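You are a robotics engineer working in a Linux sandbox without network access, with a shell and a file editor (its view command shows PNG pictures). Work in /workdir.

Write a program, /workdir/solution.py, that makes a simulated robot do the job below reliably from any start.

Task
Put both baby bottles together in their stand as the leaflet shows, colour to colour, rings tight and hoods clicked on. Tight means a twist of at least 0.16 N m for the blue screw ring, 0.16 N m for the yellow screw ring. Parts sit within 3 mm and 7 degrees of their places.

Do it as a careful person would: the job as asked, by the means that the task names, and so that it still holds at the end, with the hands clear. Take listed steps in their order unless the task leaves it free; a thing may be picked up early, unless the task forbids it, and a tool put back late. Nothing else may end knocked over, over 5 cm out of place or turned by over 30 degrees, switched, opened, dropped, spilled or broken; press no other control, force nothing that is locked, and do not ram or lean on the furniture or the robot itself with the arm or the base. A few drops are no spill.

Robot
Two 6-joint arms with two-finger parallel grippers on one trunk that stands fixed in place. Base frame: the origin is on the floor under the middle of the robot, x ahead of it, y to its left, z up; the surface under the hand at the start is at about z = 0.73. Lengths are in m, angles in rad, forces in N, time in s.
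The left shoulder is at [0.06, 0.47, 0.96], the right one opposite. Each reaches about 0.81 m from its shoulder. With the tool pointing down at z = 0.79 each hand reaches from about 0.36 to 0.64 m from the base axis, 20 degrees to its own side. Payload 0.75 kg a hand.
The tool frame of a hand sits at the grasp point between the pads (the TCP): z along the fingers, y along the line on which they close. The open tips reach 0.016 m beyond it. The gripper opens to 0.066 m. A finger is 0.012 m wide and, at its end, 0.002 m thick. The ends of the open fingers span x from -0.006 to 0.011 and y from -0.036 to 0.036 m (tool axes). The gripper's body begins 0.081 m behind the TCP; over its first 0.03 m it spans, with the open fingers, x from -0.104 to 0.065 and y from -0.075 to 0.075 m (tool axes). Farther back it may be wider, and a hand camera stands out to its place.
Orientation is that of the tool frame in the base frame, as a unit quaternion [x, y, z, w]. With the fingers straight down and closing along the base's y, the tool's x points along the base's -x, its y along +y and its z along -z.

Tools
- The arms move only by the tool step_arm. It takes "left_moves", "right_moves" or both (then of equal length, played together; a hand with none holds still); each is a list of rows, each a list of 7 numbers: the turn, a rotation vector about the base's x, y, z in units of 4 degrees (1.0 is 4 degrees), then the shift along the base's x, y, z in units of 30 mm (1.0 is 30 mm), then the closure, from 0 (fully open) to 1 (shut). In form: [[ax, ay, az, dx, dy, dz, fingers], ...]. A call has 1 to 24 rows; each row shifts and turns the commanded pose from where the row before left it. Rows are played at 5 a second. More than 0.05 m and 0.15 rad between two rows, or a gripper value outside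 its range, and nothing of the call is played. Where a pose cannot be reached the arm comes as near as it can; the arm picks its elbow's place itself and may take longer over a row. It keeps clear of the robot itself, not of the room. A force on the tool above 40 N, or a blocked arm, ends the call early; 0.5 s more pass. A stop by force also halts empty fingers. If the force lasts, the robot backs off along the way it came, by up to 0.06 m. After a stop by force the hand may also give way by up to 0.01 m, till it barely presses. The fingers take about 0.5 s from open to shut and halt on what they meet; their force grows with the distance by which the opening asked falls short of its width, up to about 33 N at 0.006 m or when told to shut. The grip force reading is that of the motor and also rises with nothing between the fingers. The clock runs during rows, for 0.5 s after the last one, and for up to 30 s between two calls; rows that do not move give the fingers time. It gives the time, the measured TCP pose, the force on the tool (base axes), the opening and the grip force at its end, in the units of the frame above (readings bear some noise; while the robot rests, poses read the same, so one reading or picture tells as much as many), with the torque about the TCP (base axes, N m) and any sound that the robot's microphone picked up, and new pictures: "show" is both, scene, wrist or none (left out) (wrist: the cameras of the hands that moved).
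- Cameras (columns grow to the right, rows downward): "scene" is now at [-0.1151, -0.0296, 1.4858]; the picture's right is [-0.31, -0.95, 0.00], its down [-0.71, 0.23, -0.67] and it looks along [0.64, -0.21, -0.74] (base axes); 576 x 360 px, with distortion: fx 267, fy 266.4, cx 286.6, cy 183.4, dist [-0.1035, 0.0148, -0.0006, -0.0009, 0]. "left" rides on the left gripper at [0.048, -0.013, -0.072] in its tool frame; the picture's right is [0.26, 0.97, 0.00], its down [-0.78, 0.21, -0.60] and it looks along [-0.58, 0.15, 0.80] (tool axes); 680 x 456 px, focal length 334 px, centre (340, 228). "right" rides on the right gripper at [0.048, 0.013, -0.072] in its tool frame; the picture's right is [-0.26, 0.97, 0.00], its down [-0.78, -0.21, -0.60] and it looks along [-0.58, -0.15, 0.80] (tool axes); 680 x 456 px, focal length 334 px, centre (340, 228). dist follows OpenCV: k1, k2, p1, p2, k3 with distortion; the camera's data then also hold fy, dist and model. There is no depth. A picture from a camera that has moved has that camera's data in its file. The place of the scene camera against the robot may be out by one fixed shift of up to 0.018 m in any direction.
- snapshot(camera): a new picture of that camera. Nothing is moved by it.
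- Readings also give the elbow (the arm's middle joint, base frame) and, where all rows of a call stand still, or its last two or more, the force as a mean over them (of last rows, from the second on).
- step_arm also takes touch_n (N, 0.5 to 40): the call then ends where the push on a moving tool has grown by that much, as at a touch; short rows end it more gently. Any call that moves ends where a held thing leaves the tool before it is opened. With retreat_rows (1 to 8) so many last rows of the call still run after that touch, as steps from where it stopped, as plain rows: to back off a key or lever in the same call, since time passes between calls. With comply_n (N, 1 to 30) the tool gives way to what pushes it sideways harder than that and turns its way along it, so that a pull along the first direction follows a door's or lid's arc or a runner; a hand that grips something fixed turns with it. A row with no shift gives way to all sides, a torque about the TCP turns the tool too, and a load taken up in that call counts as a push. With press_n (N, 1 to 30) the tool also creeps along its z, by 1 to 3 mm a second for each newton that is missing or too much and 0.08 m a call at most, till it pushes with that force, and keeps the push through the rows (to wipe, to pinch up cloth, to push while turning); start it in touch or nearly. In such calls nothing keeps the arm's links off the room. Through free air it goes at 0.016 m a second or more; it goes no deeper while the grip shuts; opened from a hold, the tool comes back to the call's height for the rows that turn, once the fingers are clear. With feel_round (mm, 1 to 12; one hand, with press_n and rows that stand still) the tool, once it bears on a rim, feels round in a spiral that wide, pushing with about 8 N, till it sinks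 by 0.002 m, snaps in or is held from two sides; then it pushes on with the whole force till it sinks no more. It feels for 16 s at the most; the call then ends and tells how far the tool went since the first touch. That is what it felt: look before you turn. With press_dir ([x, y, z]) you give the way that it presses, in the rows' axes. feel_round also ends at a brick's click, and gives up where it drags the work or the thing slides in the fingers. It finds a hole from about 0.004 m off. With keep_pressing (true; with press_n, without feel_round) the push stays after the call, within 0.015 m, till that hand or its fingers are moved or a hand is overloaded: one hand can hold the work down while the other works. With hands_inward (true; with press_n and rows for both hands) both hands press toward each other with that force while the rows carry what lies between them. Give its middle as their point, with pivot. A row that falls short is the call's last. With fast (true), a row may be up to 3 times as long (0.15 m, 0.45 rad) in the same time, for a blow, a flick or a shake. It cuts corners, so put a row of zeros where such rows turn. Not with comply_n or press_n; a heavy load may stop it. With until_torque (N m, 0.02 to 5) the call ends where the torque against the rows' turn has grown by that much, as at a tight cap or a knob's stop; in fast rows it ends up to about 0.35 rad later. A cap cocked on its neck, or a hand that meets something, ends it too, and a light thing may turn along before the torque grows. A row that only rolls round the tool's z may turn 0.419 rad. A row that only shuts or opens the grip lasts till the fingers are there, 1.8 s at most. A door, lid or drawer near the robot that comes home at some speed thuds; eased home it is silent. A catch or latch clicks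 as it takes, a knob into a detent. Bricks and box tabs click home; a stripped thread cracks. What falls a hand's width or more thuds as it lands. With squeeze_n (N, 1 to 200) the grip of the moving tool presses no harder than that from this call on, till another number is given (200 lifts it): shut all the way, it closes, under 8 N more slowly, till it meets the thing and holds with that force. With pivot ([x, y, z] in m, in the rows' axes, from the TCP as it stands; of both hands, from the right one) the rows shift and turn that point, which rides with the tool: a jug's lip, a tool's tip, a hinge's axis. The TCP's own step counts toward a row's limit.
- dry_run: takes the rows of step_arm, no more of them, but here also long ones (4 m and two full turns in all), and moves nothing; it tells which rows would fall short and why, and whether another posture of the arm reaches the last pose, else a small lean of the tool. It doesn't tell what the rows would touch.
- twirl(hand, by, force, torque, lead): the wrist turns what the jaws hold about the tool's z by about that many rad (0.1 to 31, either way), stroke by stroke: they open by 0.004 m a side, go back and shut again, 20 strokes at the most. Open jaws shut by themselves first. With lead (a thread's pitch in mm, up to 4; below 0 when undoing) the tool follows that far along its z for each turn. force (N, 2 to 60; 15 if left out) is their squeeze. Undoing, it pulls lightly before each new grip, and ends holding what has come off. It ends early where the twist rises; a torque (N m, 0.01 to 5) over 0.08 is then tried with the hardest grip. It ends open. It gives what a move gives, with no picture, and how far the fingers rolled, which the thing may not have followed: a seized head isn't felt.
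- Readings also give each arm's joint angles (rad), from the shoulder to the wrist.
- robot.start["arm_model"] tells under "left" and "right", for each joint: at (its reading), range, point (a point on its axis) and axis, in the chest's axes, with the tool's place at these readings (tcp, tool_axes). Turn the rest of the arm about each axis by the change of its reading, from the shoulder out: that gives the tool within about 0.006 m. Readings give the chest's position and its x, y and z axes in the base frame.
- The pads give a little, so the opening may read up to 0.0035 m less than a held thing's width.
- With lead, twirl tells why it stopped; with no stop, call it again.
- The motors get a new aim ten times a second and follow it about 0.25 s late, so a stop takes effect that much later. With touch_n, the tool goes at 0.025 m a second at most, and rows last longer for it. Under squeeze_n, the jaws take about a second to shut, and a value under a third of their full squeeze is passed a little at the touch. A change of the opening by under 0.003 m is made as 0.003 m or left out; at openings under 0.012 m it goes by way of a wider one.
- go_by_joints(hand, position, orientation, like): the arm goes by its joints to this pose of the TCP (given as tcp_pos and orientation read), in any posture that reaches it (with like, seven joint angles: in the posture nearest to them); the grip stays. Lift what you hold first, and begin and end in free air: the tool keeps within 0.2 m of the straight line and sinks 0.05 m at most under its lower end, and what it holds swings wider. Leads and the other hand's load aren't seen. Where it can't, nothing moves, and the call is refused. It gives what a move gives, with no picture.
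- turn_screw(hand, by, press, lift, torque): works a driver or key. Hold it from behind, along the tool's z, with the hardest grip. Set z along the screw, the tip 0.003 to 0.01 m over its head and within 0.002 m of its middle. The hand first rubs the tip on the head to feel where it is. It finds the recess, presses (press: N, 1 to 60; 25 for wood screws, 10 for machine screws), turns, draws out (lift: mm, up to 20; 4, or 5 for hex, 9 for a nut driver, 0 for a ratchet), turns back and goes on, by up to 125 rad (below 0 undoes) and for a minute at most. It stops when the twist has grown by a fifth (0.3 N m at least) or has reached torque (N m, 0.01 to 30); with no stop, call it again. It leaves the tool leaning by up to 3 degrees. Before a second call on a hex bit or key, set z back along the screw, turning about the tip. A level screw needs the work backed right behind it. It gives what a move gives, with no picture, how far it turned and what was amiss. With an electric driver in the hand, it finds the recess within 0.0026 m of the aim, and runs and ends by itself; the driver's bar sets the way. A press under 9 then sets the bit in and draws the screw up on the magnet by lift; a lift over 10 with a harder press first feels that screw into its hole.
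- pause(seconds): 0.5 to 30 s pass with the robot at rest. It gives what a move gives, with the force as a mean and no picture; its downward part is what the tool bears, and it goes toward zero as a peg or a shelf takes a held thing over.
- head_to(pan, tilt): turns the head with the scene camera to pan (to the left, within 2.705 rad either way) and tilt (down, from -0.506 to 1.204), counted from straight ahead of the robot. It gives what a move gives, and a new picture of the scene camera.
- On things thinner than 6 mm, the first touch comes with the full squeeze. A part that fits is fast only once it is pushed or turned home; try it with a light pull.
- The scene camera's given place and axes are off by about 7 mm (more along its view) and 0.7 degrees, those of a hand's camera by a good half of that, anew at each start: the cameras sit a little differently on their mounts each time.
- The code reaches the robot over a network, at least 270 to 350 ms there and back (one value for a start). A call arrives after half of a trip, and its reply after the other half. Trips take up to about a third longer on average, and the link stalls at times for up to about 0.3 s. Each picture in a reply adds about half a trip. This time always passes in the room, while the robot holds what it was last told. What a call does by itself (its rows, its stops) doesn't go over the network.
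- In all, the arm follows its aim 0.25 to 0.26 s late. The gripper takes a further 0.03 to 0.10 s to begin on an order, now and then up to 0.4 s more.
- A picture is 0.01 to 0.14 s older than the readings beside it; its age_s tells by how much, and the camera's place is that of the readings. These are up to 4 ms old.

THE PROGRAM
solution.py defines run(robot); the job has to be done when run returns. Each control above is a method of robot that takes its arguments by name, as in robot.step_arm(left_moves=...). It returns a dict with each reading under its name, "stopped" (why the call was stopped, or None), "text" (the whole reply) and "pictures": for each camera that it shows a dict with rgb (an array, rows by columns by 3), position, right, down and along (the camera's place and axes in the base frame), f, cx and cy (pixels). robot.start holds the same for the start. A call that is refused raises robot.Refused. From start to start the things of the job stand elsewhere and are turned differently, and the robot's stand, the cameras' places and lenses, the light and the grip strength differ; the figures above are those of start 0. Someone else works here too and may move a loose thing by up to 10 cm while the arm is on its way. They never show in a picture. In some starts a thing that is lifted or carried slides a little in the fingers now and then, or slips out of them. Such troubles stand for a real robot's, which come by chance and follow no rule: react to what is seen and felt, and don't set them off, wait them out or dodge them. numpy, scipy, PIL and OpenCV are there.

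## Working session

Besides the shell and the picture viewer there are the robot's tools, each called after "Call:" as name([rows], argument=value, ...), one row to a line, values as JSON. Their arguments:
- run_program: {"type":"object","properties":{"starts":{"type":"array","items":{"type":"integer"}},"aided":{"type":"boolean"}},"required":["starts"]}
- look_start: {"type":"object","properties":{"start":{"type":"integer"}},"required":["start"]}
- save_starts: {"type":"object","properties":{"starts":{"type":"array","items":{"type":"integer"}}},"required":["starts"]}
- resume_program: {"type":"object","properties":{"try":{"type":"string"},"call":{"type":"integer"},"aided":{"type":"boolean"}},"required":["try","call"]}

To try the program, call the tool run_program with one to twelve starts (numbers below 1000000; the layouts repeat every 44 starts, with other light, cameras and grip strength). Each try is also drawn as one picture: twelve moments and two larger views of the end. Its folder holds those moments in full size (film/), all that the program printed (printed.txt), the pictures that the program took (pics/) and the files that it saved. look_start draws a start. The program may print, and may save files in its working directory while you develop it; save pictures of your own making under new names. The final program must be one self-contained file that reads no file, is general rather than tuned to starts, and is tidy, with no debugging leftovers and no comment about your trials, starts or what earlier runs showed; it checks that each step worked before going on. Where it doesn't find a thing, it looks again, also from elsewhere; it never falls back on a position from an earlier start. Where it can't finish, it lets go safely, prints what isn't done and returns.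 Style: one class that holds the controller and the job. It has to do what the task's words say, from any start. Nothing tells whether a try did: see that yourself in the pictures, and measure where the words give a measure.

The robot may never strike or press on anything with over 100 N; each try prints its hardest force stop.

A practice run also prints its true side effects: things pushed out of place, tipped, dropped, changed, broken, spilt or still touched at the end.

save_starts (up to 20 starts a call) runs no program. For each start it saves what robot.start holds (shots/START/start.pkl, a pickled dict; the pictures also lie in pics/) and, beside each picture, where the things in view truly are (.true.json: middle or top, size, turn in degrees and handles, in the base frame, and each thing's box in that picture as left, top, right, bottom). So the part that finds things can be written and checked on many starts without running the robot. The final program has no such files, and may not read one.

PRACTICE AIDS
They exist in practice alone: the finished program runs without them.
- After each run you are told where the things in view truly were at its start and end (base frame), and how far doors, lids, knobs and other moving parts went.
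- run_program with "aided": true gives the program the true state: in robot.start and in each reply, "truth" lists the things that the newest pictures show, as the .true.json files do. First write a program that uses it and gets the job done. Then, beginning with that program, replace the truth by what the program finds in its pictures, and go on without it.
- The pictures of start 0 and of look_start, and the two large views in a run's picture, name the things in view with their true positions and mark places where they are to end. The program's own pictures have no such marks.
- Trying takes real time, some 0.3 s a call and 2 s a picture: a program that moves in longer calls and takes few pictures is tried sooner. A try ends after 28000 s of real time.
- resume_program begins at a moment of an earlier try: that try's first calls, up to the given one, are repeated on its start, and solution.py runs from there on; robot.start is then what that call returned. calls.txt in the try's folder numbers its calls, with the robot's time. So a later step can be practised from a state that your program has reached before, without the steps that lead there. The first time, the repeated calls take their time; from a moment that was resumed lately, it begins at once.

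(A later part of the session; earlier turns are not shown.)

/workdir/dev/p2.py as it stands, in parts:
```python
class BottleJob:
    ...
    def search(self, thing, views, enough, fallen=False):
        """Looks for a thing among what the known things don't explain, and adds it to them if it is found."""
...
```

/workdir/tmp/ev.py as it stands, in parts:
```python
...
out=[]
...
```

```bash
cd /workdir; head -70 runs/063_start8/printed.txt; grep -E "^ *(bit|released)" runs/063_start8/notes.txt | head -50 | cut -c1-230
```

```text
('625(13) 642(7) 656(14) 672(9) 687(13)', 0)
pass 3
  t60 per 3 n 16 688->799 spin 12 bt 0 F [-5.3, 3.8, 21.9] T 0.14
  t73 per 1 n -15 799->684 spin -2 bt 1 F [-5.2, 8.9, 25.8] T -0.16
pass 1
  t85 per 1 n 15 684->798 spin 2 bt 0 F [-5.8, 4.3, 21.4] T 0.13
  t97 per 1 n -15 798->685 spin -2 bt 0 F [-5.3, 9.1, 21.3] T -0.15
pass 3
  t105 per 3 n 15 685->793 spin 6 bt 0 F [-5.8, 4.3, 21.5] T 0.12
  t112 per 3 n -14 793->685 spin -1 bt 0 F [-3.6, 8.3, 23.0] T -0.13
pass 1
  t147 per 1 n 16 687->807 spin 3 bt 0 F [-7.6, 5.5, 23.0] T 0.15
  t165 per 1 n -16 807->686 spin -2 bt 0 F [-5.0, 8.5, 23.6] T -0.16
pass 3
  t173 per 3 n 16 686->803 spin 6 bt 0 F [-7.0, 4.1, 23.6] T 0.12
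  t182 per 3 n -16 803->686 spin -2 bt 0 F [-4.9, 8.5, 25.4] T -0.17
pass 1
  t198 per 1 n 16 686->804 spin 1 bt 0 F [-7.7, 6.2, 22.7] T 0.16
  t216 per 1 n -16 804->686 spin -2 bt 0 F [-5.6, 8.5, 22.9] T -0.13
pass 3
  t224 per 3 n 16 686->801 spin 5 bt 0 F [-5.8, 5.4, 21.5] T 0.11
  t233 per 3 n -15 801->685 spin -1 bt 0 F [-5.9, 8.3, 23.7] T -0.09
pass 1
  t248 per 1 n 15 685->801 spin 2 bt 0 F [-7.3, 6.7, 22.2] T 0.18
  t266 per 1 n -15 801->685 spin -2 bt 0 F [-4.6, 8.9, 23.2] T -0.15
pass 3
  t275 per 3 n 15 685->795 spin 8 bt 0 F [-5.5, 6.0, 24.8] T 0.11
  t282 per 3 n -15 795->685 spin -1 bt 0 F [-4.0, 8.6, 22.7] T -0.17
pass 1
  t296 per 1 n 15 685->794 spin 2 bt 0 F [-5.4, 6.6, 21.7] T 0.15
  t308 per 1 n -14 794->685 spin -2 bt 0 F [-5.1, 7.6, 23.6] T -0.12
pass 3
  t342 per 3 n 16 685->799 spin 9 bt 0 F [-8.6, 5.8, 23.8] T 0.1
  t350 per 3 n -15 799->686 spin -2 bt 0 F [-5.1, 8.7, 23.0] T -0.13
pass 1
  t367 per 1 n 15 686->799 spin 3 bt 0 F [-6.5, 4.6, 22.1] T 0.15
  t380 per 1 n -15 799->684 spin -2 bt 0 F [-4.9, 7.6, 23.5] T -0.12
pass 3
  t388 per 3 n 15 684->797 spin 3 bt 0 F [-7.0, 4.9, 21.3] T 0.14
  t393 per 3 n -15 797->685 spin -1 bt 0 F [-5.2, 8.1, 23.5] T -0.14
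pass 1
  t408 per 1 n 15 685->796 spin 3 bt 0 F [-7.0, 6.2, 21.6] T 0.11
  t423 per 1 n -15 796->686 spin -3 bt 0 F [-4.0, 9.1, 22.5] T -0.13
pass 3
  t432 per 3 n 15 686->789 spin 9 bt 0 F [-6.8, 5.1, 20.7] T 0.17
  t441 per 3 n -14 789->685 spin -1 bt 0 F [-5.1, 7.5, 22.5] T -0.11
pass 1
  t481 per 1 n 16 684->804 spin 2 bt 0 F [-6.7, 4.1, 21.8] T 0.19
  t497 per 1 n -16 804->686 spin -3 bt 0 F [-4.3, 7.3, 23.3] T -0.12
pass 3
  t504 per 3 n 16 686->798 spin 9 bt 0 F [-7.1, 3.7, 22.5] T 0.12
  t510 per 3 n -15 798->684 spin -1 bt 0 F [-5.1, 7.5, 23.6] T -0.1
pass 1
  t526 per 1 n 15 684->781 spin 17 bt 0 F [-7.4, 5.7, 22.4] T 0.29
  t545 per 1 n -13 781->782 spin -98 bt 0 F [-3.8, 6.7, 26.9] T -0.34
  t553 per 3 n 5 782->781 spin 36 bt 0 F [7.0, -7.1, 26.2] T 0.31
  t560 per 3 n -8 781->782 spin -61 bt 0 F [-6.4, 10.2, 26.2] T -0.35
  t565 per 3 n 8 782->782 spin 60 bt 0 F [6.5, -7.2, 27.0] T 0.28
  t571 per 3 n -8 782->781 spin -60 bt 0 F [-6.2, 11.0, 26.1] T -0.34
  t578 per 3 n 8 781->782 spin 60 bt 0 F [6.3, -6.6, 26.8] T 0.28
  t585 per 3 n -8 782->781 spin -60 bt 0 F [-6.6, 12.0, 27.9] T -0.28
  t593 per 3 n 8 781->782 spin 60 bt 0 F [5.2, -6.4, 27.9] T 0.3
  t602 per 3 n -8 782->782 spin -61 bt 0 F [-5.8, 10.2, 27.3] T -0.36
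  t609 per 3 n 8 782->781 spin 61 bt 0 F [6.2, -6.6, 28.2] T 0.27
  t617 per 3 n -8 781->782 spin -61 bt 0 F [-4.0, 8.9, 26.9] T -0.35
  t622 per 3 n 8 782->781 spin 61 bt 0 F [5.4, -5.6, 27.6] T 0.3
  t628 per 3 n -8 781->782 spin -61 bt 0 F [-5.0, 9.6, 28.1] T -0.34
  t634 per 3 n 8 782->781 spin 61 bt 0 F [5.9, -6.5, 26.4] T 0.28
  t640 per 3 n -8 781->781 spin -61 bt 0 F [-6.4, 9.6, 27.3] T -0.32
  t676 per 3 n -13 782->782 spin -98 bt 0 F [-5.4, 8.1, 27.0] T -0.31
bit 0 press 17 side (0, 0, 0) tilt (0, 0, 0) F [7.0, -5.4, 24.7] T [0.1, 0.06, 0.06] total 610 rel 139 spin 0 t0 ring [0.45, 0.039, 0.86] 0.849 t0 bottle [0.45, 0.039] stand [0.45, -0.015]
bit 2 press 17 side (0, 0, 0) tilt (0, 0, 0) F [5.3, -5.2, 24.6] T [0.1, -0.01, 0.13] total 625 rel 124 spin 0 t0 ring [0.45, 0.039, 0.86] 0.849 t0 bottle [0.45, 0.039] stand [0.45, -0.015]
bit 2 press 17 side (0, 0, 0) tilt (0, 0, 0) F [5.5, -4.4, 23.9] T [0.01, 0.04, 0.07] total 642 rel 107 spin 0 t0 ring [0.45, 0.039, 0.86] 0.849 t0 bottle [0.45, 0.039] stand [0.45, -0.015]
bit 2 press 17 side (0, 0, 0) tilt (0, 0, 0) F [5.5, -5.6, 23.7] T [0.08, 0.03, 0.14] total 656 rel 93 spin 1 t0 ring [0.45, 0.039, 0.86] 0.849 t0 bottle [0.45, 0.039] stand [0.45, -0.015]
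bit 2 press 17 side (0, 0, 0) tilt (0, 0, 0) F [6.0, -5.7, 23.5] T [0.06, 0.0, 0.09] total 672 rel 77 spin 0 t0 ring [0.45, 0.039, 0.86] 0.849 t0 bottle [0.45, 0.039] stand [0.45, -0.015]
bit 2 press 17 side (0, 0, 0) tilt (0, 0, 0) F [-4.2, 4.2, 20.2] T [-0.12, -0.2, 0.13] total 687 rel 62 spin 0 t0 ring [0.449, 0.04, 0.86] 0.849 t0 bottle [0.45, 0.04] stand [0.45, -0.015]
released total 687 rel 62 spin 1 t0 ring [0.449, 0.04, 0.86] 0.849 t0 bottle [0.449, 0.04] stand [0.45, -0.015]
bit 0 press 20 side (0, 0, 0) tilt (0, 0, 0) F [4.3, -2.8, 26.1] T [0.03, 0.06, 0.02] total 688 rel 61 spin -1 t0 ring [0.449, 0.039, 0.859] 0.849 t0 bottle [0.449, 0.039] stand [0.45, -0.015]
bit 16 press 20 side (0, 0, 0) tilt (0, 0, 0) F [-5.3, 3.8, 21.9] T [-0.04, -0.29, 0.14] total 799 rel 310 spin 12 t0 ring [0.449, 0.04, 0.859] 0.848 t0 bottle [0.449, 0.04] stand [0.45, -0.015]
bit -15.064935064935064 press 24 side (0, 0, 0) tilt (0, 0, 0) F [-5.2, 8.9, 25.8] T [-0.08, 0.12, -0.16] total 684 rel 65 spin -2 t1 ring [0.448, 0.041, 0.859] 0.849 t1 bottle [0.448, 0.04] stand [0.45, -0.015]
bit 15.064935064935064 press 20 side (0, 0, 0) tilt (0, 0, 0) F [-5.8, 4.3, 21.4] T [-0.14, -0.26, 0.13] total 798 rel 311 spin 2 t0 ring [0.449, 0.04, 0.859] 0.848 t0 bottle [0.449, 0.04] stand [0.45, -0.015]
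bit -14.935064935064934 press 20 side (0, 0, 0) tilt (0, 0, 0) F [-5.3, 9.1, 21.3] T [-0.09, 0.03, -0.15] total 685 rel 64 spin -2 t0 ring [0.448, 0.04, 0.859] 0.849 t0 bottle [0.448, 0.04] stand [0.45, -0.015]
bit 14.935064935064934 press 20 side (0, 0, 0) tilt (0, 0, 0) F [-5.8, 4.3, 21.5] T [0.07, -0.16, 0.12] total 793 rel 316 spin 6 t0 ring [0.449, 0.04, 0.859] 0.848 t0 bottle [0.449, 0.04] stand [0.45, -0.015]
bit -14.285714285714285 press 20 side (0, 0, 0) tilt (0, 0, 0) F [-3.6, 8.3, 23.0] T [-0.05, 0.03, -0.13] total 685 rel 64 spin -1 t0 ring [0.448, 0.04, 0.859] 0.849 t0 bottle [0.448, 0.04] stand [0.45, -0.015]
released total 684 rel 65 spin 0 t0 ring [0.449, 0.04, 0.86] 0.849 t0 bottle [0.449, 0.04] stand [0.45, -0.015]
bit 0 press 20 side (0, 0, 0) tilt (0, 0, 0) F [3.0, -0.4, 25.0] T [-0.01, -0.06, -0.03] total 687 rel 62 spin 0 t0 ring [0.449, 0.039, 0.859] 0.849 t0 bottle [0.449, 0.039] stand [0.45, -0.015]
bit 16 press 20 side (0, 0, 0) tilt (0, 0, 0) F [-7.6, 5.5, 23.0] T [0.07, -0.18, 0.15] total 807 rel 302 spin 3 t0 ring [0.449, 0.04, 0.859] 0.848 t0 bottle [0.449, 0.04] stand [0.45, -0.015]
bit -16.0 press 20 side (0, 0, 0) tilt (0, 0, 0) F [-5.0, 8.5, 23.6] T [-0.05, 0.08, -0.16] total 686 rel 63 spin -2 t0 ring [0.448, 0.04, 0.859] 0.849 t0 bottle [0.448, 0.04] stand [0.45, -0.015]
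bit 16.0 press 20 side (0, 0, 0) tilt (0, 0, 0) F [-7.0, 4.1, 23.6] T [0.2, 0.02, 0.12] total 803 rel 306 spin 6 t0 ring [0.448, 0.04, 0.859] 0.848 t0 bottle [0.449, 0.04] stand [0.45, -0.015]
bit -15.584415584415584 press 20 side (0, 0, 0) tilt (0, 0, 0) F [-4.9, 8.5, 25.4] T [-0.03, 0.07, -0.17] total 686 rel 63 spin -2 t0 ring [0.448, 0.04, 0.859] 0.849 t0 bottle [0.449, 0.04] stand [0.449, -0.015]
bit 15.584415584415584 press 20 side (0, 0, 0) tilt (0, 0, 0) F [-7.7, 6.2, 22.7] T [0.15, -0.04, 0.16] total 804 rel 305 spin 1 t0 ring [0.448, 0.04, 0.859] 0.848 t0 bottle [0.449, 0.04] stand [0.449, -0.015]
bit -15.714285714285714 press 20 side (0, 0, 0) tilt (0, 0, 0) F [-5.6, 8.5, 22.9] T [-0.12, -0.03, -0.13] total 686 rel 63 spin -2 t0 ring [0.448, 0.04, 0.859] 0.849 t0 bottle [0.449, 0.04] stand [0.449, -0.015]
bit 15.714285714285714 press 20 side (0, 0, 0) tilt (0, 0, 0) F [-5.8, 5.4, 21.5] T [0.09, -0.16, 0.11] total 801 rel 308 spin 5 t0 ring [0.448, 0.04, 0.859] 0.848 t0 bottle [0.449, 0.04] stand [0.449, -0.015]
bit -15.324675324675324 press 20 side (0, 0, 0) tilt (0, 0, 0) F [-5.9, 8.3, 23.7] T [-0.04, 0.13, -0.09] total 685 rel 64 spin -1 t0 ring [0.448, 0.04, 0.859] 0.849 t0 bottle [0.448, 0.04] stand [0.449, -0.015]
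bit 15.324675324675322 press 20 side (0, 0, 0) tilt (0, 0, 0) F [-7.3, 6.7, 22.2] T [-0.18, -0.2, 0.18] total 801 rel 308 spin 2 t0 ring [0.448, 0.04, 0.859] 0.848 t0 bottle [0.448, 0.04] stand [0.449, -0.015]
bit -15.324675324675324 press 20 side (0, 0, 0) tilt (0, 0, 0) F [-4.6, 8.9, 23.2] T [0.02, -0.01, -0.15] total 685 rel 64 spin -2 t0 ring [0.448, 0.04, 0.859] 0.849 t0 bottle [0.448, 0.04] stand [0.449, -0.015]
bit 15.324675324675326 press 20 side (0, 0, 0) tilt (0, 0, 0) F [-5.5, 6.0, 24.8] T [0.09, 0.06, 0.11] total 795 rel 314 spin 8 t0 ring [0.448, 0.04, 0.859] 0.848 t0 bottle [0.448, 0.04] stand [0.449, -0.015]
bit -14.545454545454545 press 20 side (0, 0, 0) tilt (0, 0, 0) F [-4.0, 8.6, 22.7] T [-0.04, -0.04, -0.17] total 685 rel 64 spin -1 t0 ring [0.448, 0.04, 0.859] 0.849 t0 bottle [0.448, 0.04] stand [0.449, -0.015]
bit 14.545454545454547 press 20 side (0, 0, 0) tilt (0, 0, 0) F [-5.4, 6.6, 21.7] T [0.04, -0.01, 0.15] total 794 rel 315 spin 2 t0 ring [0.448, 0.04, 0.859] 0.848 t0 bottle [0.448, 0.04] stand [0.449, -0.015]
bit -14.415584415584416 press 20 side (0, 0, 0) tilt (0, 0, 0) F [-5.1, 7.6, 23.6] T [-0.01, 0.04, -0.12] total 685 rel 64 spin -2 t0 ring [0.448, 0.04, 0.859] 0.849 t0 bottle [0.448, 0.04] stand [0.449, -0.015]
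released total 686 rel 63 spin 0 t0 ring [0.449, 0.04, 0.86] 0.849 t0 bottle [0.449, 0.04] stand [0.449, -0.015]
bit 0 press 20 side (0, 0, 0) tilt (0, 0, 0) F [-2.5, 6.4, 25.0] T [-0.03, -0.02, -0.07] total 685 rel 64 spin 0 t0 ring [0.449, 0.039, 0.859] 0.849 t0 bottle [0.449, 0.039] stand [0.449, -0.015]
bit 16 press 20 side (0, 0, 0) tilt (0, 0, 0) F [-8.6, 5.8, 23.8] T [0.03, -0.21, 0.1] total 799 rel 310 spin 9 t0 ring [0.449, 0.04, 0.859] 0.848 t0 bottle [0.449, 0.04] stand [0.449, -0.015]
bit -15.064935064935064 press 20 side (0, 0, 0) tilt (0, 0, 0) F [-5.1, 8.7, 23.0] T [-0.11, 0.07, -0.13] total 686 rel 63 spin -2 t0 ring [0.449, 0.039, 0.859] 0.849 t0 bottle [0.449, 0.039] stand [0.449, -0.015]
bit 15.064935064935064 press 20 side (0, 0, 0) tilt (0, 0, 0) F [-6.5, 4.6, 22.1] T [0.02, -0.27, 0.15] total 799 rel 310 spin 3 t0 ring [0.448, 0.04, 0.859] 0.848 t0 bottle [0.448, 0.04] stand [0.449, -0.015]
bit -15.064935064935064 press 20 side (0, 0, 0) tilt (0, 0, 0) F [-4.9, 7.6, 23.5] T [-0.05, 0.1, -0.12] total 684 rel 65 spin -2 t0 ring [0.448, 0.041, 0.86] 0.849 t0 bottle [0.448, 0.04] stand [0.449, -0.015]
bit 15.064935064935064 press 20 side (0, 0, 0) tilt (0, 0, 0) F [-7.0, 4.9, 21.3] T [0.04, -0.25, 0.14] total 797 rel 312 spin 3 t0 ring [0.448, 0.04, 0.859] 0.848 t0 bottle [0.448, 0.04] stand [0.449, -0.015]
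bit -14.805194805194805 press 20 side (0, 0, 0) tilt (0, 0, 0) F [-5.2, 8.1, 23.5] T [-0.07, 0.15, -0.14] total 685 rel 64 spin -1 t0 ring [0.448, 0.04, 0.86] 0.849 t0 bottle [0.448, 0.04] stand [0.449, -0.015]
bit 14.805194805194805 press 20 side (0, 0, 0) tilt (0, 0, 0) F [-7.0, 6.2, 21.6] T [-0.02, -0.14, 0.11] total 796 rel 313 spin 3 t0 ring [0.448, 0.04, 0.859] 0.848 t0 bottle [0.448, 0.04] stand [0.449, -0.015]
bit -14.675324675324674 press 20 side (0, 0, 0) tilt (0, 0, 0) F [-4.0, 9.1, 22.5] T [-0.09, 0.01, -0.13] total 686 rel 63 spin -3 t0 ring [0.448, 0.04, 0.86] 0.849 t0 bottle [0.448, 0.04] stand [0.449, -0.015]
bit 14.675324675324674 press 20 side (0, 0, 0) tilt (0, 0, 0) F [-6.8, 5.1, 20.7] T [0.01, -0.16, 0.17] total 789 rel 320 spin 9 t0 ring [0.448, 0.04, 0.859] 0.848 t0 bottle [0.448, 0.04] stand [0.449, -0.015]
bit -13.766233766233766 press 20 side (0, 0, 0) tilt (0, 0, 0) F [-5.1, 7.5, 22.5] T [-0.04, 0.12, -0.11] total 685 rel 64 spin -1 t0 ring [0.448, 0.04, 0.86] 0.849 t0 bottle [0.448, 0.04] stand [0.449, -0.015]
released total 685 rel 64 spin 0 t0 ring [0.448, 0.04, 0.86] 0.849 t0 bottle [0.448, 0.04] stand [0.449, -0.015]
bit 0 press 20 side (0, 0, 0) tilt (0, 0, 0) F [-3.9, 7.7, 26.0] T [0.01, 0.01, -0.09] total 684 rel 65 spin 0 t0 ring [0.448, 0.039, 0.859] 0.849 t0 bottle [0.448, 0.04] stand [0.449, -0.015]
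bit 16 press 20 side (0, 0, 0) tilt (0, 0, 0) F [-6.7, 4.1, 21.8] T [0.07, -0.15, 0.19] total 804 rel 305 spin 2 t0 ring [0.448, 0.04, 0.859] 0.848 t0 bottle [0.448, 0.04] stand [0.449, -0.015]
bit -15.714285714285714 press 20 side (0, 0, 0) tilt (0, 0, 0) F [-4.3, 7.3, 23.3] T [-0.14, 0.06, -0.12] total 686 rel 63 spin -3 t0 ring [0.448, 0.04, 0.859] 0.849 t0 bottle [0.448, 0.04] stand [0.449, -0.015]
bit 15.714285714285714 press 20 side (0, 0, 0) tilt (0, 0, 0) F [-7.1, 3.7, 22.5] T [0.04, -0.24, 0.12] total 798 rel 311 spin 9 t0 ring [0.448, 0.04, 0.859] 0.848 t0 bottle [0.448, 0.04] stand [0.449, -0.014]
bit -14.935064935064934 press 20 side (0, 0, 0) tilt (0, 0, 0) F [-5.1, 7.5, 23.6] T [-0.04, 0.16, -0.1] total 684 rel 65 spin -1 t0 ring [0.447, 0.04, 0.86] 0.849 t0 bottle [0.448, 0.04] stand [0.449, -0.014]
bit 14.935064935064934 press 20 side (0, 0, 0) tilt (0, 0, 0) F [-7.4, 5.7, 22.4] T [-0.02, 0.07, 0.29] total 781 rel 328 spin 17 t0 ring [0.448, 0.04, 0.859] 0.848 t0 bottle [0.448, 0.04] stand [0.449, -0.014]
bit -12.727272727272727 press 24 side (0, 0, 0) tilt (0, 0, 0) F [-3.8, 6.7, 26.9] T [0.08, -0.08, -0.34] total 782 rel 327 spin -98 t0 ring [0.449, 0.042, 0.859] 0.848 t0 bottle [0.449, 0.042] stand [0.449, -0.014]
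```

```bash
cd /workdir; cat tmp/cj.py; cat tmp/turns3.py; cat dev/dbg2.py; ls runs
```

```text
import sys,glob,pickle; sys.path.insert(0,'dev')
import job, numpy as np
for run in sys.argv[1:]:
    S={'blue':[], 'yellow':[]}
    for f in sorted(glob.glob(f'{run}/dbg/0*_stand.pkl')):
        v,st=pickle.load(open(f,'rb')); T=v.truth or []
        for col in S:
            g=lambda n:[x for x in T if x['name']==n]
            bo,ri=g(col+' baby bottle'),g(col+' screw ring')
            if not(bo and ri): continue
            bo,ri=bo[0],ri[0]
            if np.linalg.norm(np.array(ri['centre'][:2])-bo['centre'][:2])>.004 or not .846<ri['foot_top_z'][0]<.8555: continue
            te=[x for x in g('bottle teat') if np.linalg.norm(np.array(x['centre'][:2])-bo['centre'][:2])<.01]
            if not te: continue
            row=(int((ri['yaw']-bo['yaw'])%360),int((te[0]['yaw']-bo['yaw'])%360),int(bo['yaw']),ri['foot_top_z'][0])
            if not S[col] or S[col][-1][:3]!=row[:3]: S[col].append(row)
    for col,s in S.items():
        if len(s)<3: continue
        out=[]; r0=s[0][0]
        for a,b in zip(s,s[1:]):
            k=round(((.855-b[3])/.003*360-(r0-b[0]))/360); tot=r0-b[0]+360*k
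            spin=(b[2]-a[2]+180)%360-180
            if tot>560: out.append(f"{tot}{'*' if abs(spin)>12 else ''}[rb{b[0]} tb{b[1]}]" if abs(spin)>12 else f"{tot}")
        print(run[5:],col,'tb0',s[0][1],' '.join(out),flush=True)
import sys,re,glob,pickle; sys.path.insert(0,'dev')
import numpy as np
from types import SimpleNamespace
for r in sys.argv[1:]:
    marks=[(int(m[2]),m[1]) for m in re.finditer(r'== (.*?)  call (\d+)',open(r+'/notes.txt').read())]+[(9999,'')]
    for (a,name),(b,_) in zip(marks,marks[1:]):
        if not name.startswith('tighten'): continue
        col=name.split()[2]; out=[]; prev=None; tot=0; last=None
        for f in sorted(glob.glob(r+'/dbg/0*_stand.pkl')):
            n=int(f.split('/')[-1][:4])
            if not a<n<=b: continue
            T=pickle.load(open(f,'rb'))[0].truth or []
            g=lambda s:[x for x in T if x['name']==s]
            R,B=g(col+' screw ring'),g(col+' baby bottle')
            if not(R and B): continue
            R,B=R[0],B[0]; te=[x for x in g('bottle teat') if np.linalg.norm(np.subtract(x['centre'],B['centre'])[:2])<.02]
            rel=(R['yaw']-B['yaw'])%360
            if prev is not None: tot+=((prev-rel+20)%360)-20
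            prev=rel
            s=f"{tot:.0f}:r{R['centre'][2]*1000-800:.0f}/{R['foot_top_z'][0]*1000-800:.0f}-{R['foot_top_z'][1]*1000-800:.0f}t{R['tilt']}"
            if te: t=te[0]; s+=f",T{t['centre'][2]*1000-800:.0f}t{t['tilt']}y{(t['yaw']-B['yaw'])%360:.0f}"
            if s!=last and (tot>590 or prev is None or not out): out.append(s)
            last=s
        print(r[5:],col[:4],' '.join(out))
import pickle, time, os, copy
np.set_printoptions(linewidth=200, suppress=True, legacy="1.25")
TRUE_NAME={'bottle':'baby bottle','ring':'screw ring','hood':'bottle hood','teat':'bottle teat','stand':'bottle stand','board':'draining board'}
def _note(self, text):
    with open("notes.txt", "a") as f: print(text, file=f)
    if text.startswith("=="): self.fails = 0
    if text.startswith("  !!"):
        self.fails = getattr(self, "fails", 0) + 1
        if self.fails >= 4: raise SystemExit
def _log(self, hand):
    self.calls = getattr(self, "calls", 0) + 1
    r = self.reading
    if "out of reach" in r["text"]: self.note("   ! " + r["text"][:400])
    if r["stopped"] or "heard" in r["text"]:
        self.note(f"   ! t={r['t']} call {self.calls} {r['stopped']} {[l for l in r['text'].splitlines() if l.startswith('heard')]}")
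def _keep(self, view, rgb):
    if view.hand is None: self.calls = getattr(self, "calls", 0) + 1
    view.png = cv2.imencode(".png", rgb, [cv2.IMWRITE_PNG_COMPRESSION, 1])[1]
    view.truth = self.reading.get("truth"); view.t = self.reading.get("t"); view.call = self.calls
    self.truth = view.truth
def _slim(v): return SimpleNamespace(**{k: x for k, x in vars(v).items() if k not in ("image", "maps")})
def _dump_survey(self, scene, views):
    pickle.dump((_slim(scene), [_slim(v) for v in views]), open("survey.pkl", "wb"))
    if getattr(self, "only_survey", False): raise SystemExit
def _true(self, kind, colour, p):
    c = [x for x in self.truth or [] if x['name'].endswith(TRUE_NAME[kind]) and (kind in ('teat','stand','board') or x['name'].startswith(colour))]
    return min(c, key=lambda x: np.linalg.norm(np.array(x['centre']) - p)) if c else None
def _true_offset(self, part, colour):
    a = _true(self, part.kind, part.colour, middle_of(part))
    b = _true(self, 'stand' if part.kind == 'bottle' else 'bottle', colour, part.p)
    if not (a and b): return ''
    at = about_z(np.radians(b['yaw'] + 90)) @ SOCKET_AT[colour] if part.kind == 'bottle' else 0
    return f"TRUE d {np.round((np.array(a['centre']) - b['centre'] - at)[:2] * 1000, 1)} z {a['foot_top_z'][0]} tilt {a['tilt']} mine z {part.p[2]:.4f}"
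def _true_ring(self, colour):
    a, b, s = _true(self, 'ring', colour, 0), _true(self, 'bottle', colour, 0), _true(self, 'stand', colour, 0)
    return f"TRUE z {a['foot_top_z'][0]} rel {(a['yaw'] - b['yaw']) % 360:.0f} bottle {b['yaw']} {b['centre']} stand yaw {s and s['yaw']}" if a and b else ''
def _sketch(self, view, tag, part=None):
    os.makedirs("dbg", exist_ok=True)
    state = {k: v for k, v in vars(self).items() if k in ("things", "arms", "stand", "stacks", "loose", "board")}
    pickle.dump((_slim(view), state), open(f"dbg/{view.call:04d}_{tag}.pkl", "wb"))
def _checkpoint(self, steps):
    if hasattr(self, "resume_steps"):
        del steps[:len(steps) - self.__dict__.pop("resume_steps")]
    self.calls = getattr(self, "calls", 0)
    self.note(f"== {steps[0][0]}  call {self.calls} t={self.reading['t']} cpu {time.process_time():.0f}")
    os.makedirs("dbg", exist_ok=True)
    pickle.dump({k: v for k, v in vars(self).items() if k not in ("robot", "reading")} | {"resume_steps": len(steps)}, open(f"dbg/cp_{self.calls}.pkl", "wb"))
    if len(steps) <= getattr(self, "stop_at", 0): raise SystemExit
for _n in ("note", "log", "keep", "dump_survey", "true_offset", "true_ring", "sketch", "checkpoint"):
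    setattr(BottleJob, _n, globals()["_" + _n])
def resume(robot, path, stop_at=0):
    J = BottleJob(robot); J.__dict__.update(pickle.load(open(path, "rb"))); J.stop_at = stop_at
    try: J.run()
    except SystemExit: pass
def run(robot):
    try: BottleJob(robot).run()
    except SystemExit: print("debug stop")
002_start1
005_start0
006_start0
007_start0
008_start1
008_start10
008_start2
008_start6
009_start1
009_start10
009_start2
009_start6
010_start1
010_start10
010_start2
010_start6
011_start13
012_start13
013_start1
013_start13
015_start13
016_start13
017_start13
018_start13
019_start13
020_start13
021_start13
022_start13
023_start13
024_start13
025_start13
026_start13
027_start13
028_start13
029_start13
030_start13
031_start0
031_start41
031_start5
032_start0
033_start0
033_start1
033_start13
033_start2
034_start0
034_start13
034_start20
034_start3
034_start30
034_start41
034_start5
034_start7
035_start0
035_start13
035_start41
035_start5
036_start13
037_start0
037_start20
037_start41
037_start7
038_start21
038_start27
038_start34
038_start38
038_start42
038_start9
039_start38
040_start38
041_start9
042_start38
043_start38
044_start38
045_start21
045_start28
045_start38
045_start9
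046_start28
047_start28
048_start28
049_start28
050_start28
051_start28
052_start28
053_start28
054_start28
055_start28
056_start28
057_start28
058_start28
058_start9
059_start17
059_start21
059_start9
060_start17
060_start4
060_start8
061_start8
062_start8
063_start8
```

```bash
cd /workdir; python3 tmp/cj.py runs/060_start17 runs/060_start4 runs/060_start8 2>&1 | cut -c1-250 | tail -40; grep -h "   stroke " runs/*/notes.txt | sort | uniq -c | sort -k5 | head -60
```

```text
060_start17 blue tb0 36 647 738 822 851*[rb331 tb35] 851
060_start17 yellow tb0 256 594 787 840*[rb9 tb254]
060_start4 blue tb0 105 580 725 846*[rb57 tb104] 856*[rb47 tb103] 855
060_start4 yellow tb0 298 704*[rb126 tb298] 855*[rb335 tb297] 858*[rb332 tb296] 858 858 858 858 857
060_start8 blue tb0 224 610 732 732*[rb17 tb226] 731*[rb18 tb227] 731*[rb18 tb226] 732*[rb17 tb226] 731 731 731
060_start8 yellow tb0 231 589 784 856*[rb24 tb232] 857 856
      1    stroke left lean 0.00 spins 0.85 -2.66
      1    stroke right lean 0.00 spins 2.32 -1.19
      1    stroke right lean 0.00 spins 2.33 -1.18
      1    stroke right lean 0.00 spins 2.36 -1.24
      1    stroke right lean 0.00 spins 2.40 -1.11
      1    stroke right lean 0.00 spins 2.41 -1.10
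      1    stroke right lean 0.00 spins 2.44 -1.05
      1    stroke right lean 0.00 spins 2.46 -1.03
      3    stroke right lean 0.00 spins 2.47 -1.04
      2    stroke right lean 0.00 spins 2.50 -1.01
      1    stroke right lean 0.00 spins 2.53 -0.96
      1    stroke right lean 0.00 spins 2.54 -0.95
      5    stroke right lean 0.00 spins 2.55 -0.96
      1    stroke right lean 0.00 spins 2.55 -1.05
      1    stroke right lean 0.00 spins 2.56 -0.95
      1    stroke right lean 0.00 spins 2.57 -0.94
      1    stroke right lean 0.00 spins 2.58 -1.02
      1    stroke right lean 0.00 spins 2.61 -0.99
      1    stroke right lean 0.00 spins 2.62 -0.89
      2    stroke right lean 0.00 spins 2.74 -0.86
      1    stroke left lean 0.10 spins 0.25 -1.91
      1    stroke left lean 0.10 spins 0.38 -2.05
      1    stroke left lean 0.10 spins 0.38 -2.17
      1    stroke left lean 0.10 spins 0.51 -2.19
      1    stroke left lean 0.10 spins 0.55 -2.25
      1    stroke right lean 0.10 spins 2.29 -0.41
      1    stroke right lean 0.10 spins 2.42 -0.81
      1    stroke left lean 0.20 spins 0.25 -1.90
      1    stroke left lean 0.20 spins 0.37 -2.03
      1    stroke left lean 0.20 spins 0.38 -2.05
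      1    stroke left lean 0.20 spins 0.39 -2.04
      1    stroke left lean 0.20 spins 0.50 -2.19
      1    stroke right lean 0.20 spins 1.69 -0.20
      1    stroke right lean 0.20 spins 1.70 -0.18
      1    stroke right lean 0.20 spins 1.73 -0.43
      1    stroke left lean 0.30 spins 0.03 -1.58
      1    stroke left lean 0.30 spins 0.04 -1.58
      1    stroke left lean 0.30 spins 0.17 -1.58
      1    stroke left lean 0.30 spins 0.17 -1.71
      1    stroke right lean 0.30 spins 1.66 0.05
      1    stroke right lean 0.30 spins 1.67 0.05
      1    stroke right lean 0.30 spins 1.69 -0.20
      1    stroke right lean 0.30 spins 1.83 -0.33
      2    stroke left lean 0.40 spins 0.17 -1.71
      1    stroke left lean 0.40 spins 0.18 -1.71
      3    stroke right lean 0.40 spins 1.34 0.26
      1    stroke left lean 0.50 spins -0.12 -1.47
      1    stroke left lean 0.50 spins -0.26 -1.34
      1    stroke left lean 0.60 spins -0.01 -1.62
      1    stroke left lean 0.60 spins -0.02 -1.64
      1    stroke left lean 0.60 spins -0.23 -1.31
      1    stroke left lean 0.70 spins -0.26 -1.34
      1    stroke left lean 0.70 spins -0.35 -1.16
```

```bash
cd /workdir; for r in 059_start17 059_start21 059_start9 060_start17 060_start4 060_start8 058_start9; do python3 - $r <<'E'
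import sys,re
t=open(f'runs/{sys.argv[1]}/notes.txt').read()
for blk in t.split('== ')[1:]:
    if not blk.startswith('tighten'): continue
    rows=re.findall(r'^   count (\d+) off .*? TRUE z ([\d.]+) rel (\d+)',blk,re.M)
    if not rows: continue
    st=re.search(r'stroke (.*)',blk)[1]
    tot=0; prev=int(rows[0][2]); out=[]
    for c,z,rel in rows:
        tot+=((prev-int(rel)+60)%360)-60; prev=int(rel); out.append(f"{c}({int(c)-tot:+d})")
    print(sys.argv[1],st,' '.join(out))
E
done; grep -E "^== tighten|turn -?[0-9]|count|  ring " runs/060_start17/notes.txt | cut -c1-150 | head -70
```

```text
059_start21 left lean 0.20 spins 0.50 -2.19 0(+0) 152(+0) 304(+0) 456(+1) 608(+0) 706(-6) 616(-68) 572(-67) 654(-60) 579(-135) 535(-134) 522(-132) 674(-126) 718(-136) 574(-558) 529(-558) 666(-557) 672(-551) 527(-936) 514(-934) 635(-952) 514(-1022) 485(-1023) 591(-985) 470(-1354)
059_start21 right lean 0.00 spins 2.54 -0.95 0(+0) 198(-1) 396(-1) 595(+0) 793(+6)
059_start9 left lean 0.40 spins 0.17 -1.71 0(+0) 106(-1) 212(-1) 317(-3) 423(-4) 529(-5) 635(-6) 702(-8) 635(-373) 575(-374) 681(-373) 787(-368)
059_start9 right lean 0.20 spins 1.70 -0.18 0(+0) 106(-1) 212(-1) 317(-4) 423(-5) 529(-5) 635(-6) 741(-6) 846(+6)
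060_start17 left lean 0.60 spins -0.01 -1.62 0(+0) 90(-1) 181(-4) 271(-8) 362(-10) 452(-13) 542(-15) 633(-14) 723(-15) 814(-8)
060_start17 right lean 0.00 spins 2.44 -1.05 0(+0) 198(+0) 396(-1) 595(+1) 793(+6)
060_start4 left lean 0.10 spins 0.38 -2.17 0(+0) 144(-1) 289(-1) 433(-2) 577(-3) 721(-4) 866(+20)
060_start4 right lean 0.10 spins 2.42 -0.81 0(+0) 183(-1) 366(-2) 548(-2) 708(+4) 868(+13)
060_start8 left lean 0.20 spins 0.25 -1.90 0(+0) 121(-1) 242(-2) 364(-2) 485(-4) 606(-4) 727(-5) 733(+1) 735(+4) 737(+6)
060_start8 right lean 0.00 spins 2.53 -0.96 0(+0) 198(+1) 396(+1) 595(+6) 793(+9)
058_start9 left lean 0.40 spins 0.17 -1.71 0(+0) 106(+1) 212(-1) 317(-4) 423(-6) 529(-7) 635(-8) 741(-9) 808(-7) 810(+9) 812(+24)
== tighten the blue ring  call 254 t=639.6 cpu 49
   count 0 off [-0.9 -0.4  0.2] TRUE z 0.855 rel 102 bottle -25.0 [0.5, -0.01, 0.804] stand yaw -90.0
      turn 12 F [-6.3, 3.9, 21.6] T [-0.03, -0.19, 0.15] want 22 press 17 count 90 rise 0.00 stalls 0
   count 90 off [-2.3 -0.5  0.3] TRUE z 0.854 rel 11 bottle -26.0 [0.499, -0.01, 0.804] stand yaw -90.0
      turn 12 F [-5.2, 2.4, 21.1] T [0.0, -0.16, 0.14] want 22 press 17 count 181 rise -0.01 stalls 0
   count 181 off [-2.3 -0.   0.2] TRUE z 0.853 rel 277 bottle -25.0 [0.499, -0.01, 0.804] stand yaw -90.0
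      turn 12 F [-5.8, 3.2, 21.3] T [-0.02, -0.17, 0.11] want 22 press 17 count 271 rise -0.03 stalls 0
   count 271 off [-2.2 -0.1 -0. ] TRUE z 0.853 rel 183 bottle -25.0 [0.499, -0.01, 0.804] stand yaw -90.0
      turn 12 F [-5.6, 3.2, 21.1] T [-0.07, -0.24, 0.15] want 22 press 17 count 362 rise 0.00 stalls 0
   count 362 off [-2.7 -0.1  0.3] TRUE z 0.852 rel 90 bottle -25.0 [0.499, -0.01, 0.804] stand yaw -90.0
      turn 12 F [-4.3, 1.8, 20.6] T [-0.09, -0.28, 0.16] want 22 press 17 count 452 rise 0.01 stalls 0
   count 452 off [-2.9  0.4 -0.1] TRUE z 0.851 rel 357 bottle -24.0 [0.498, -0.01, 0.804] stand yaw -90.0
      turn 12 F [-4.6, 2.1, 20.7] T [-0.01, -0.32, 0.17] want 22 press 17 count 542 rise 0.02 stalls 0
   count 542 off [-3.4  0.9 -0. ] TRUE z 0.85 rel 265 bottle -23.0 [0.498, -0.009, 0.804] stand yaw -90.0
      turn 7 F [2.9, -2.9, 20.4] T [0.08, -0.35, 0.09] want 22 press 17 count 594 rise -0.06 stalls 0
      turn 2 F [-4.2, 3.0, 20.2] T [-0.06, -0.32, 0.11] want 22 press 18 count 610 rise -0.04 stalls 0
      turn 2 F [-4.9, 3.1, 23.8] T [-0.01, -0.36, 0.18] want 22 press 19 count 625 rise 0.03 stalls 0
      turn 1 F [-6.7, 4.0, 21.9] T [-0.03, -0.21, 0.13] want 22 press 18 count 633 rise -0.02 stalls 0
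   count 633 off [-3.3  0.1  0.5] TRUE z 0.85 rel 175 bottle -23.0 [0.498, -0.01, 0.804] stand yaw -90.0
      turn 2 F [5.9, -7.1, 22.7] T [0.2, -0.13, 0.09] want 22 press 17 count 646 rise -0.05 stalls 0
      turn 2 F [6.0, -7.1, 21.8] T [0.2, -0.08, 0.09] want 22 press 16 count 662 rise -0.05 stalls 0
      turn 2 F [2.0, -3.3, 16.1] T [0.08, -0.15, 0.04] want 18 press 13 count 677 rise -0.09 stalls 0
      turn 2 F [-1.7, 1.2, 14.4] T [-0.02, -0.18, 0.09] want 15 press 11 count 692 rise -0.03 stalls 0
      turn 2 F [-3.7, 2.0, 15.9] T [0.02, -0.16, 0.13] want 15 press 11 count 708 rise 0.00 stalls 0
      turn 2 F [-3.5, 3.0, 15.4] T [-0.01, -0.11, 0.11] want 15 press 10 count 723 rise -0.02 stalls 0
   count 723 off [-3.3 -0.1  0.1] TRUE z 0.849 rel 84 bottle -24.0 [0.498, -0.01, 0.804] stand yaw -90.0
      turn 2 F [3.8, -5.3, 15.5] T [0.09, -0.08, 0.11] want 15 press 10 count 737 rise -0.02 stalls 0
      turn 2 F [3.8, -5.6, 14.6] T [0.08, 0.01, 0.11] want 15 press 10 count 752 rise -0.02 stalls 0
      turn 2 F [5.0, -5.8, 14.2] T [0.08, 0.08, 0.1] want 15 press 10 count 767 rise -0.03 stalls 0
      turn 2 F [-2.0, -0.2, 14.4] T [-0.1, -0.31, 0.12] want 15 press 10 count 783 rise -0.01 stalls 0
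      turn 2 F [-2.0, 0.6, 14.7] T [0.06, -0.32, 0.15] want 16 press 12 count 798 rise 0.02 stalls 0
      turn 2 F [-4.6, 1.5, 18.9] T [-0.01, -0.18, 0.2] want 18 press 15 count 814 rise 0.07 stalls 0
   count 814 off [-3.1  0.4 -0.2] TRUE z 0.849 rel 0 bottle -30.0 [0.498, -0.009, 0.804] stand yaw -90.0
      turn 2 F [5.6, -7.1, 19.1] T [0.13, -0.1, 0.15] want 20 press 15 count 827 rise 0.02 stalls 0
      turn 2 F [8.0, -9.1, 21.8] T [0.17, -0.15, 0.15] want 22 press 18 count 842 rise 0.02 stalls 0
      turn 2 F [9.8, -9.4, 25.7] T [0.33, -0.16, 0.29] want 25 press 21 count 850 rise 0.16 stalls 1
      turn 2 F [-4.8, 2.5, 25.6] T [-0.04, -0.41, 0.4] want 28 press 24 count 850 rise 0.27 stalls 2
      turn 2 F [-6.9, 1.9, 29.0] T [-0.13, -0.15, 0.4] want 29 press 26 count 850 rise 0.27 stalls 3
   ring 0.94 height 100.5 -> 100.8 TRUE z 0.849 rel 331 bottle -74.0 [0.494, -0.008, 0.804] stand yaw -93.0
== tighten the yellow ring  call 448 t=1103.2 cpu 66
   count 0 off [ 0.4 -0.4  1.1] TRUE z 0.855 rel 129 bottle -116.0 [0.489, -0.116, 0.804] stand yaw -93.0
      turn 26 F [4.7, 4.5, 23.3] T [0.16, 0.12, 0.09] want 22 press 17 count 198 rise 0.00 stalls 0
   count 198 off [ 0.9 -0.3  0.3] TRUE z 0.853 rel 291 bottle -118.0 [0.49, -0.116, 0.804] stand yaw -93.0
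      turn 26 F [3.3, 3.0, 22.6] T [0.34, 0.02, 0.14] want 22 press 17 count 396 rise 0.03 stalls 0
   count 396 off [ 0.8 -1.   0.7] TRUE z 0.852 rel 92 bottle -119.0 [0.49, -0.116, 0.804] stand yaw -93.0
      turn 26 F [1.4, 0.3, 23.8] T [0.18, -0.03, 0.1] want 22 press 17 count 595 rise 0.00 stalls 0
   count 595 off [ 0.9 -0.4  0.7] TRUE z 0.85 rel 255 bottle -121.0 [0.49, -0.116, 0.804] stand yaw -93.0
      turn 2 F [-4.9, -4.1, 19.3] T [0.19, -0.24, 0.16] want 22 press 17 count 608 rise 0.04 stalls 0
      turn 2 F [-5.9, -4.9, 21.9] T [0.03, -0.15, 0.12] want 22 press 19 count 623 rise 0.00 stalls 0
      turn 2 F [0.1, 0.2, 23.5] T [-0.01, 0.06, 0.1] want 22 press 19 count 639 rise -0.01 stalls 0
      turn 2 F [-5.2, -4.7, 20.0] T [0.09, -0.13, 0.17] want 22 press 18 count 654 rise 0.05 stalls 0
      turn 2 F [0.8, -0.2, 22.8] T [-0.05, 0.15, 0.11] want 20 press 17 count 670 rise -0.00 stalls 0
      turn 2 F [1.6, 1.8, 14.9] T [-0.08, -0.05, 0.05] want 16 press 11 count 685 rise -0.06 stalls 0
      turn 2 F [1.0, 1.3, 14.6] T [0.01, -0.12, 0.13] want 15 press 11 count 700 rise 0.02 stalls 0
      turn 2 F [5.1, 5.0, 16.0] T [-0.1, 0.06, 0.08] want 15 press 11 count 716 rise -0.03 stalls 0
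      turn 2 F [-1.2, -1.6, 14.0] T [0.02, 0.04, 0.13] want 15 press 11 count 731 rise 0.02 stalls 0
      turn 2 F [2.7, 2.0, 16.3] T [0.1, -0.03, 0.12] want 15 press 11 count 747 rise 0.01 stalls 0
      turn 2 F [3.8, 4.4, 16.3] T [0.1, 0.1, 0.13] want 15 press 10 count 762 rise 0.02 stalls 0
      turn 2 F [5.5, 4.4, 16.0] T [0.14, 0.19, 0.12] want 15 press 10 count 777 rise 0.01 stalls 0
      turn 2 F [4.6, 4.8, 14.9] T [0.14, 0.04, 0.12] want 15 press 9 count 793 rise 0.01 stalls 0
   count 793 off [ 0.1 -0.1  0.3] TRUE z 0.849 rel 62 bottle -126.0 [0.489, -0.116, 0.804] stand yaw -93.0
      turn 2 F [0.4, 0.1, 19.1] T [-0.16, 0.08, 0.12] want 17 press 12 count 806 rise 0.01 stalls 0
      turn 2 F [-4.8, -3.7, 17.2] T [0.06, -0.13, 0.16] want 20 press 13 count 822 rise 0.05 stalls 0
      turn 2 F [-4.7, -4.2, 20.9] T [0.03, -0.11, 0.17] want 22 press 17 count 837 rise 0.06 stalls 0
      turn 2 F [-8.2, -6.5, 23.9] T [0.09, -0.06, 0.28] want 24 press 20 count 845 rise 0.17 stalls 1
      turn 2 F [-4.5, -3.5, 27.7] T [0.06, -0.1, 0.36] want 28 press 24 count 845 rise 0.24 stalls 2
      turn 2 F [-1.3, -1.8, 29.6] T [-0.05, -0.04, 0.35] want 29 press 25 count 845 rise 0.23 stalls 3
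   ring 0.85 height 100.5 -> 103.5 TRUE z 0.849 rel 9 bottle -162.0 [0.489, -0.116, 0.804] stand yaw -93.0
```

```bash
cd /workdir; grep -l until_torque -r dev dev_bak_* tmp 2>/dev/null | head -20; grep -h -i "torque\|twist" runs/0[0-3]*/notes.txt runs/0[0-3]*/printed.txt 2>/dev/null | cut -c1-220 | sort | uniq | head -40; grep -h "until_torque" runs/*/calls.txt | cut -c1-300 | head
```

```text
dict_keys(['stopped', 'text', 't', 'left_tcp_pos', 'left_orientation', 'left_ft_force', 'left_ft_torque', 'left_gripper_width', 'left_finger_force', 'left_joint angles', 'left_elbow', 'left hand out of reach, approached 
dict_keys(['stopped', 'text', 't', 'left_tcp_pos', 'left_orientation', 'left_ft_force', 'left_ft_torque', 'left_gripper_width', 'left_finger_force', 'left_joint angles', 'left_elbow', 'right_tcp_pos', 'right_orientation'
left_ft_torque: [-0.01, -0.02, 0.09]
left_ft_torque: [-0.02, 0.0, -0.08]
left_ft_torque: [-0.03, -0.07, 0.04]
left_ft_torque: [-0.04, 0.0, 0.02]
left_ft_torque: [-0.05, 0.05, 0.04]
left_ft_torque: [-0.07, 0.03, -0.01]
left_ft_torque: [-0.08, 0.01, 0.06]
left_ft_torque: [-0.09, 0.01, 0.07]
left_ft_torque: [-0.1, -0.01, 0.05]
left_ft_torque: [-0.11, -0.02, -0.03]
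left_ft_torque: [0.04, -0.01, 0.12]
left_ft_torque: [0.08, 0.04, 0.08]
right_ft_torque: [-0.01, -0.04, -0.08]
right_ft_torque: [-0.02, -0.02, -0.06]
right_ft_torque: [-0.02, -0.05, -0.04]
right_ft_torque: [-0.02, 0.01, 0.01]
right_ft_torque: [-0.03, -0.04, -0.06]
right_ft_torque: [-0.03, 0.01, -0.09]
right_ft_torque: [-0.04, 0.0, -0.09]
right_ft_torque: [-0.05, -0.04, -0.11]
right_ft_torque: [-0.07, -0.09, -0.03]
right_ft_torque: [0.01, -0.05, -0.05]
right_ft_torque: [0.01, -0.09, -0.06]
turn 0.08 t=626.2 right p[ 397.2 -122.5  868.3] z[ 0.385  0.19  -0.903] q5 0.65 F[0.8, 0.3, 2.3] T[-0.26, 0.13, -0.07] w0.0533 gf32.8 ['stopped in row 17 (right hand): the torque grew by the amount asked; the commanded p
```

```bash
cd /workdir; grep -l "torque grew" runs/*/*.txt; grep -h -B6 -A6 "torque grew" $(grep -l "torque grew" runs/*/*.txt | head -1) | cut -c1-420 | head -40; head -c 600 runs/063_start8/calls.txt; tail -n 3 runs/063_start8/calls.txt | cut -c1-300
```

```text
runs/025_start13/notes.txt
miss [-1.1  0.1  0.7] [-0.8 -0.2  0.7]
press t=598.7 right p[ 396.8 -123.8  865.2] z[ 0.059  0.412 -0.909] q5 -1.04 F[-1.7, -0.9, 13.8] T[0.18, -0.27, 0.0] w0.0536 gf33.0 []
turn 0.08 t=607.2 right p[ 394.7 -123.8  864.9] z[ 0.402  0.079 -0.912] q5 1.02 F[0.3, -4.0, 15.3] T[0.22, -0.1, 0.19] w0.0536 gf32.8 []
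          bottle [0.398, -0.126, 0.804] y24.0 t0 z[0.748, 0.86]  w ring [0.399, -0.126, 0.858] y38.0 t0 z[0.848, 0.869]   stand [0.4, -0.07, 0.759] y-90.0 t0 z[0.74, 0.778]
miss [-1.1 -1.1 -1.9] [-1.3 -2.2 -1.9]
press t=618.9 right p[ 397.4 -121.5  867.9] z[ 0.067  0.422 -0.904] q5 -1.04 F[2.1, 2.8, 16.8] T[0.04, 0.2, 0.0] w0.0533 gf32.9 []
turn 0.08 t=626.2 right p[ 397.2 -122.5  868.3] z[ 0.385  0.19  -0.903] q5 0.65 F[0.8, 0.3, 2.3] T[-0.26, 0.13, -0.07] w0.0533 gf32.8 ['stopped in row 17 (right hand): the torque grew by the amount asked; the commanded pose is now the measured one']
          bottle [0.401, -0.124, 0.804] y-28.0 t0 z[0.748, 0.86]  w ring [0.4, -0.124, 0.859] y-16.0 t0 z[0.848, 0.87]   stand [0.401, -0.069, 0.759] y-90.0 t0 z[0.74, 0.778]
1 4.3 s step_arm
2 9.9 s step_arm
3 11.2 s step_arm
4 12.6 s head_to
5 22.2 s step_arm
6 23.2 s step_arm
7 26.7 s step_arm
8 27.7 s step_arm
9 33.5 s step_arm
10 34.8 s step_arm
11 35.8 s step_arm
12 41.7 s step_arm
13 42.7 s step_arm
14 45.1 s step_arm
15 46.2 s step_arm
16 49.4 s step_arm
17 50.4 s step_arm
18 52.5 s step_arm
19 53.5 s step_arm
20 56.4 s step_arm
21 57.4 s step_arm
22 59.6 s step_arm
23 60.7 s step_arm
24 66.3 s step_arm
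25 69.7 s step_arm
26 70.7 s step_arm
27 76.6 s step_arm
28 79.0 s step_arm
29 80.0 s step_arm
30 85.9 s step_arm
31 88.1 s step_arm
32 89.2 s step_arm
33 9471 1131.6 s step_arm
472 1133.4 s step_arm
473 1135.0 s step_arm
```

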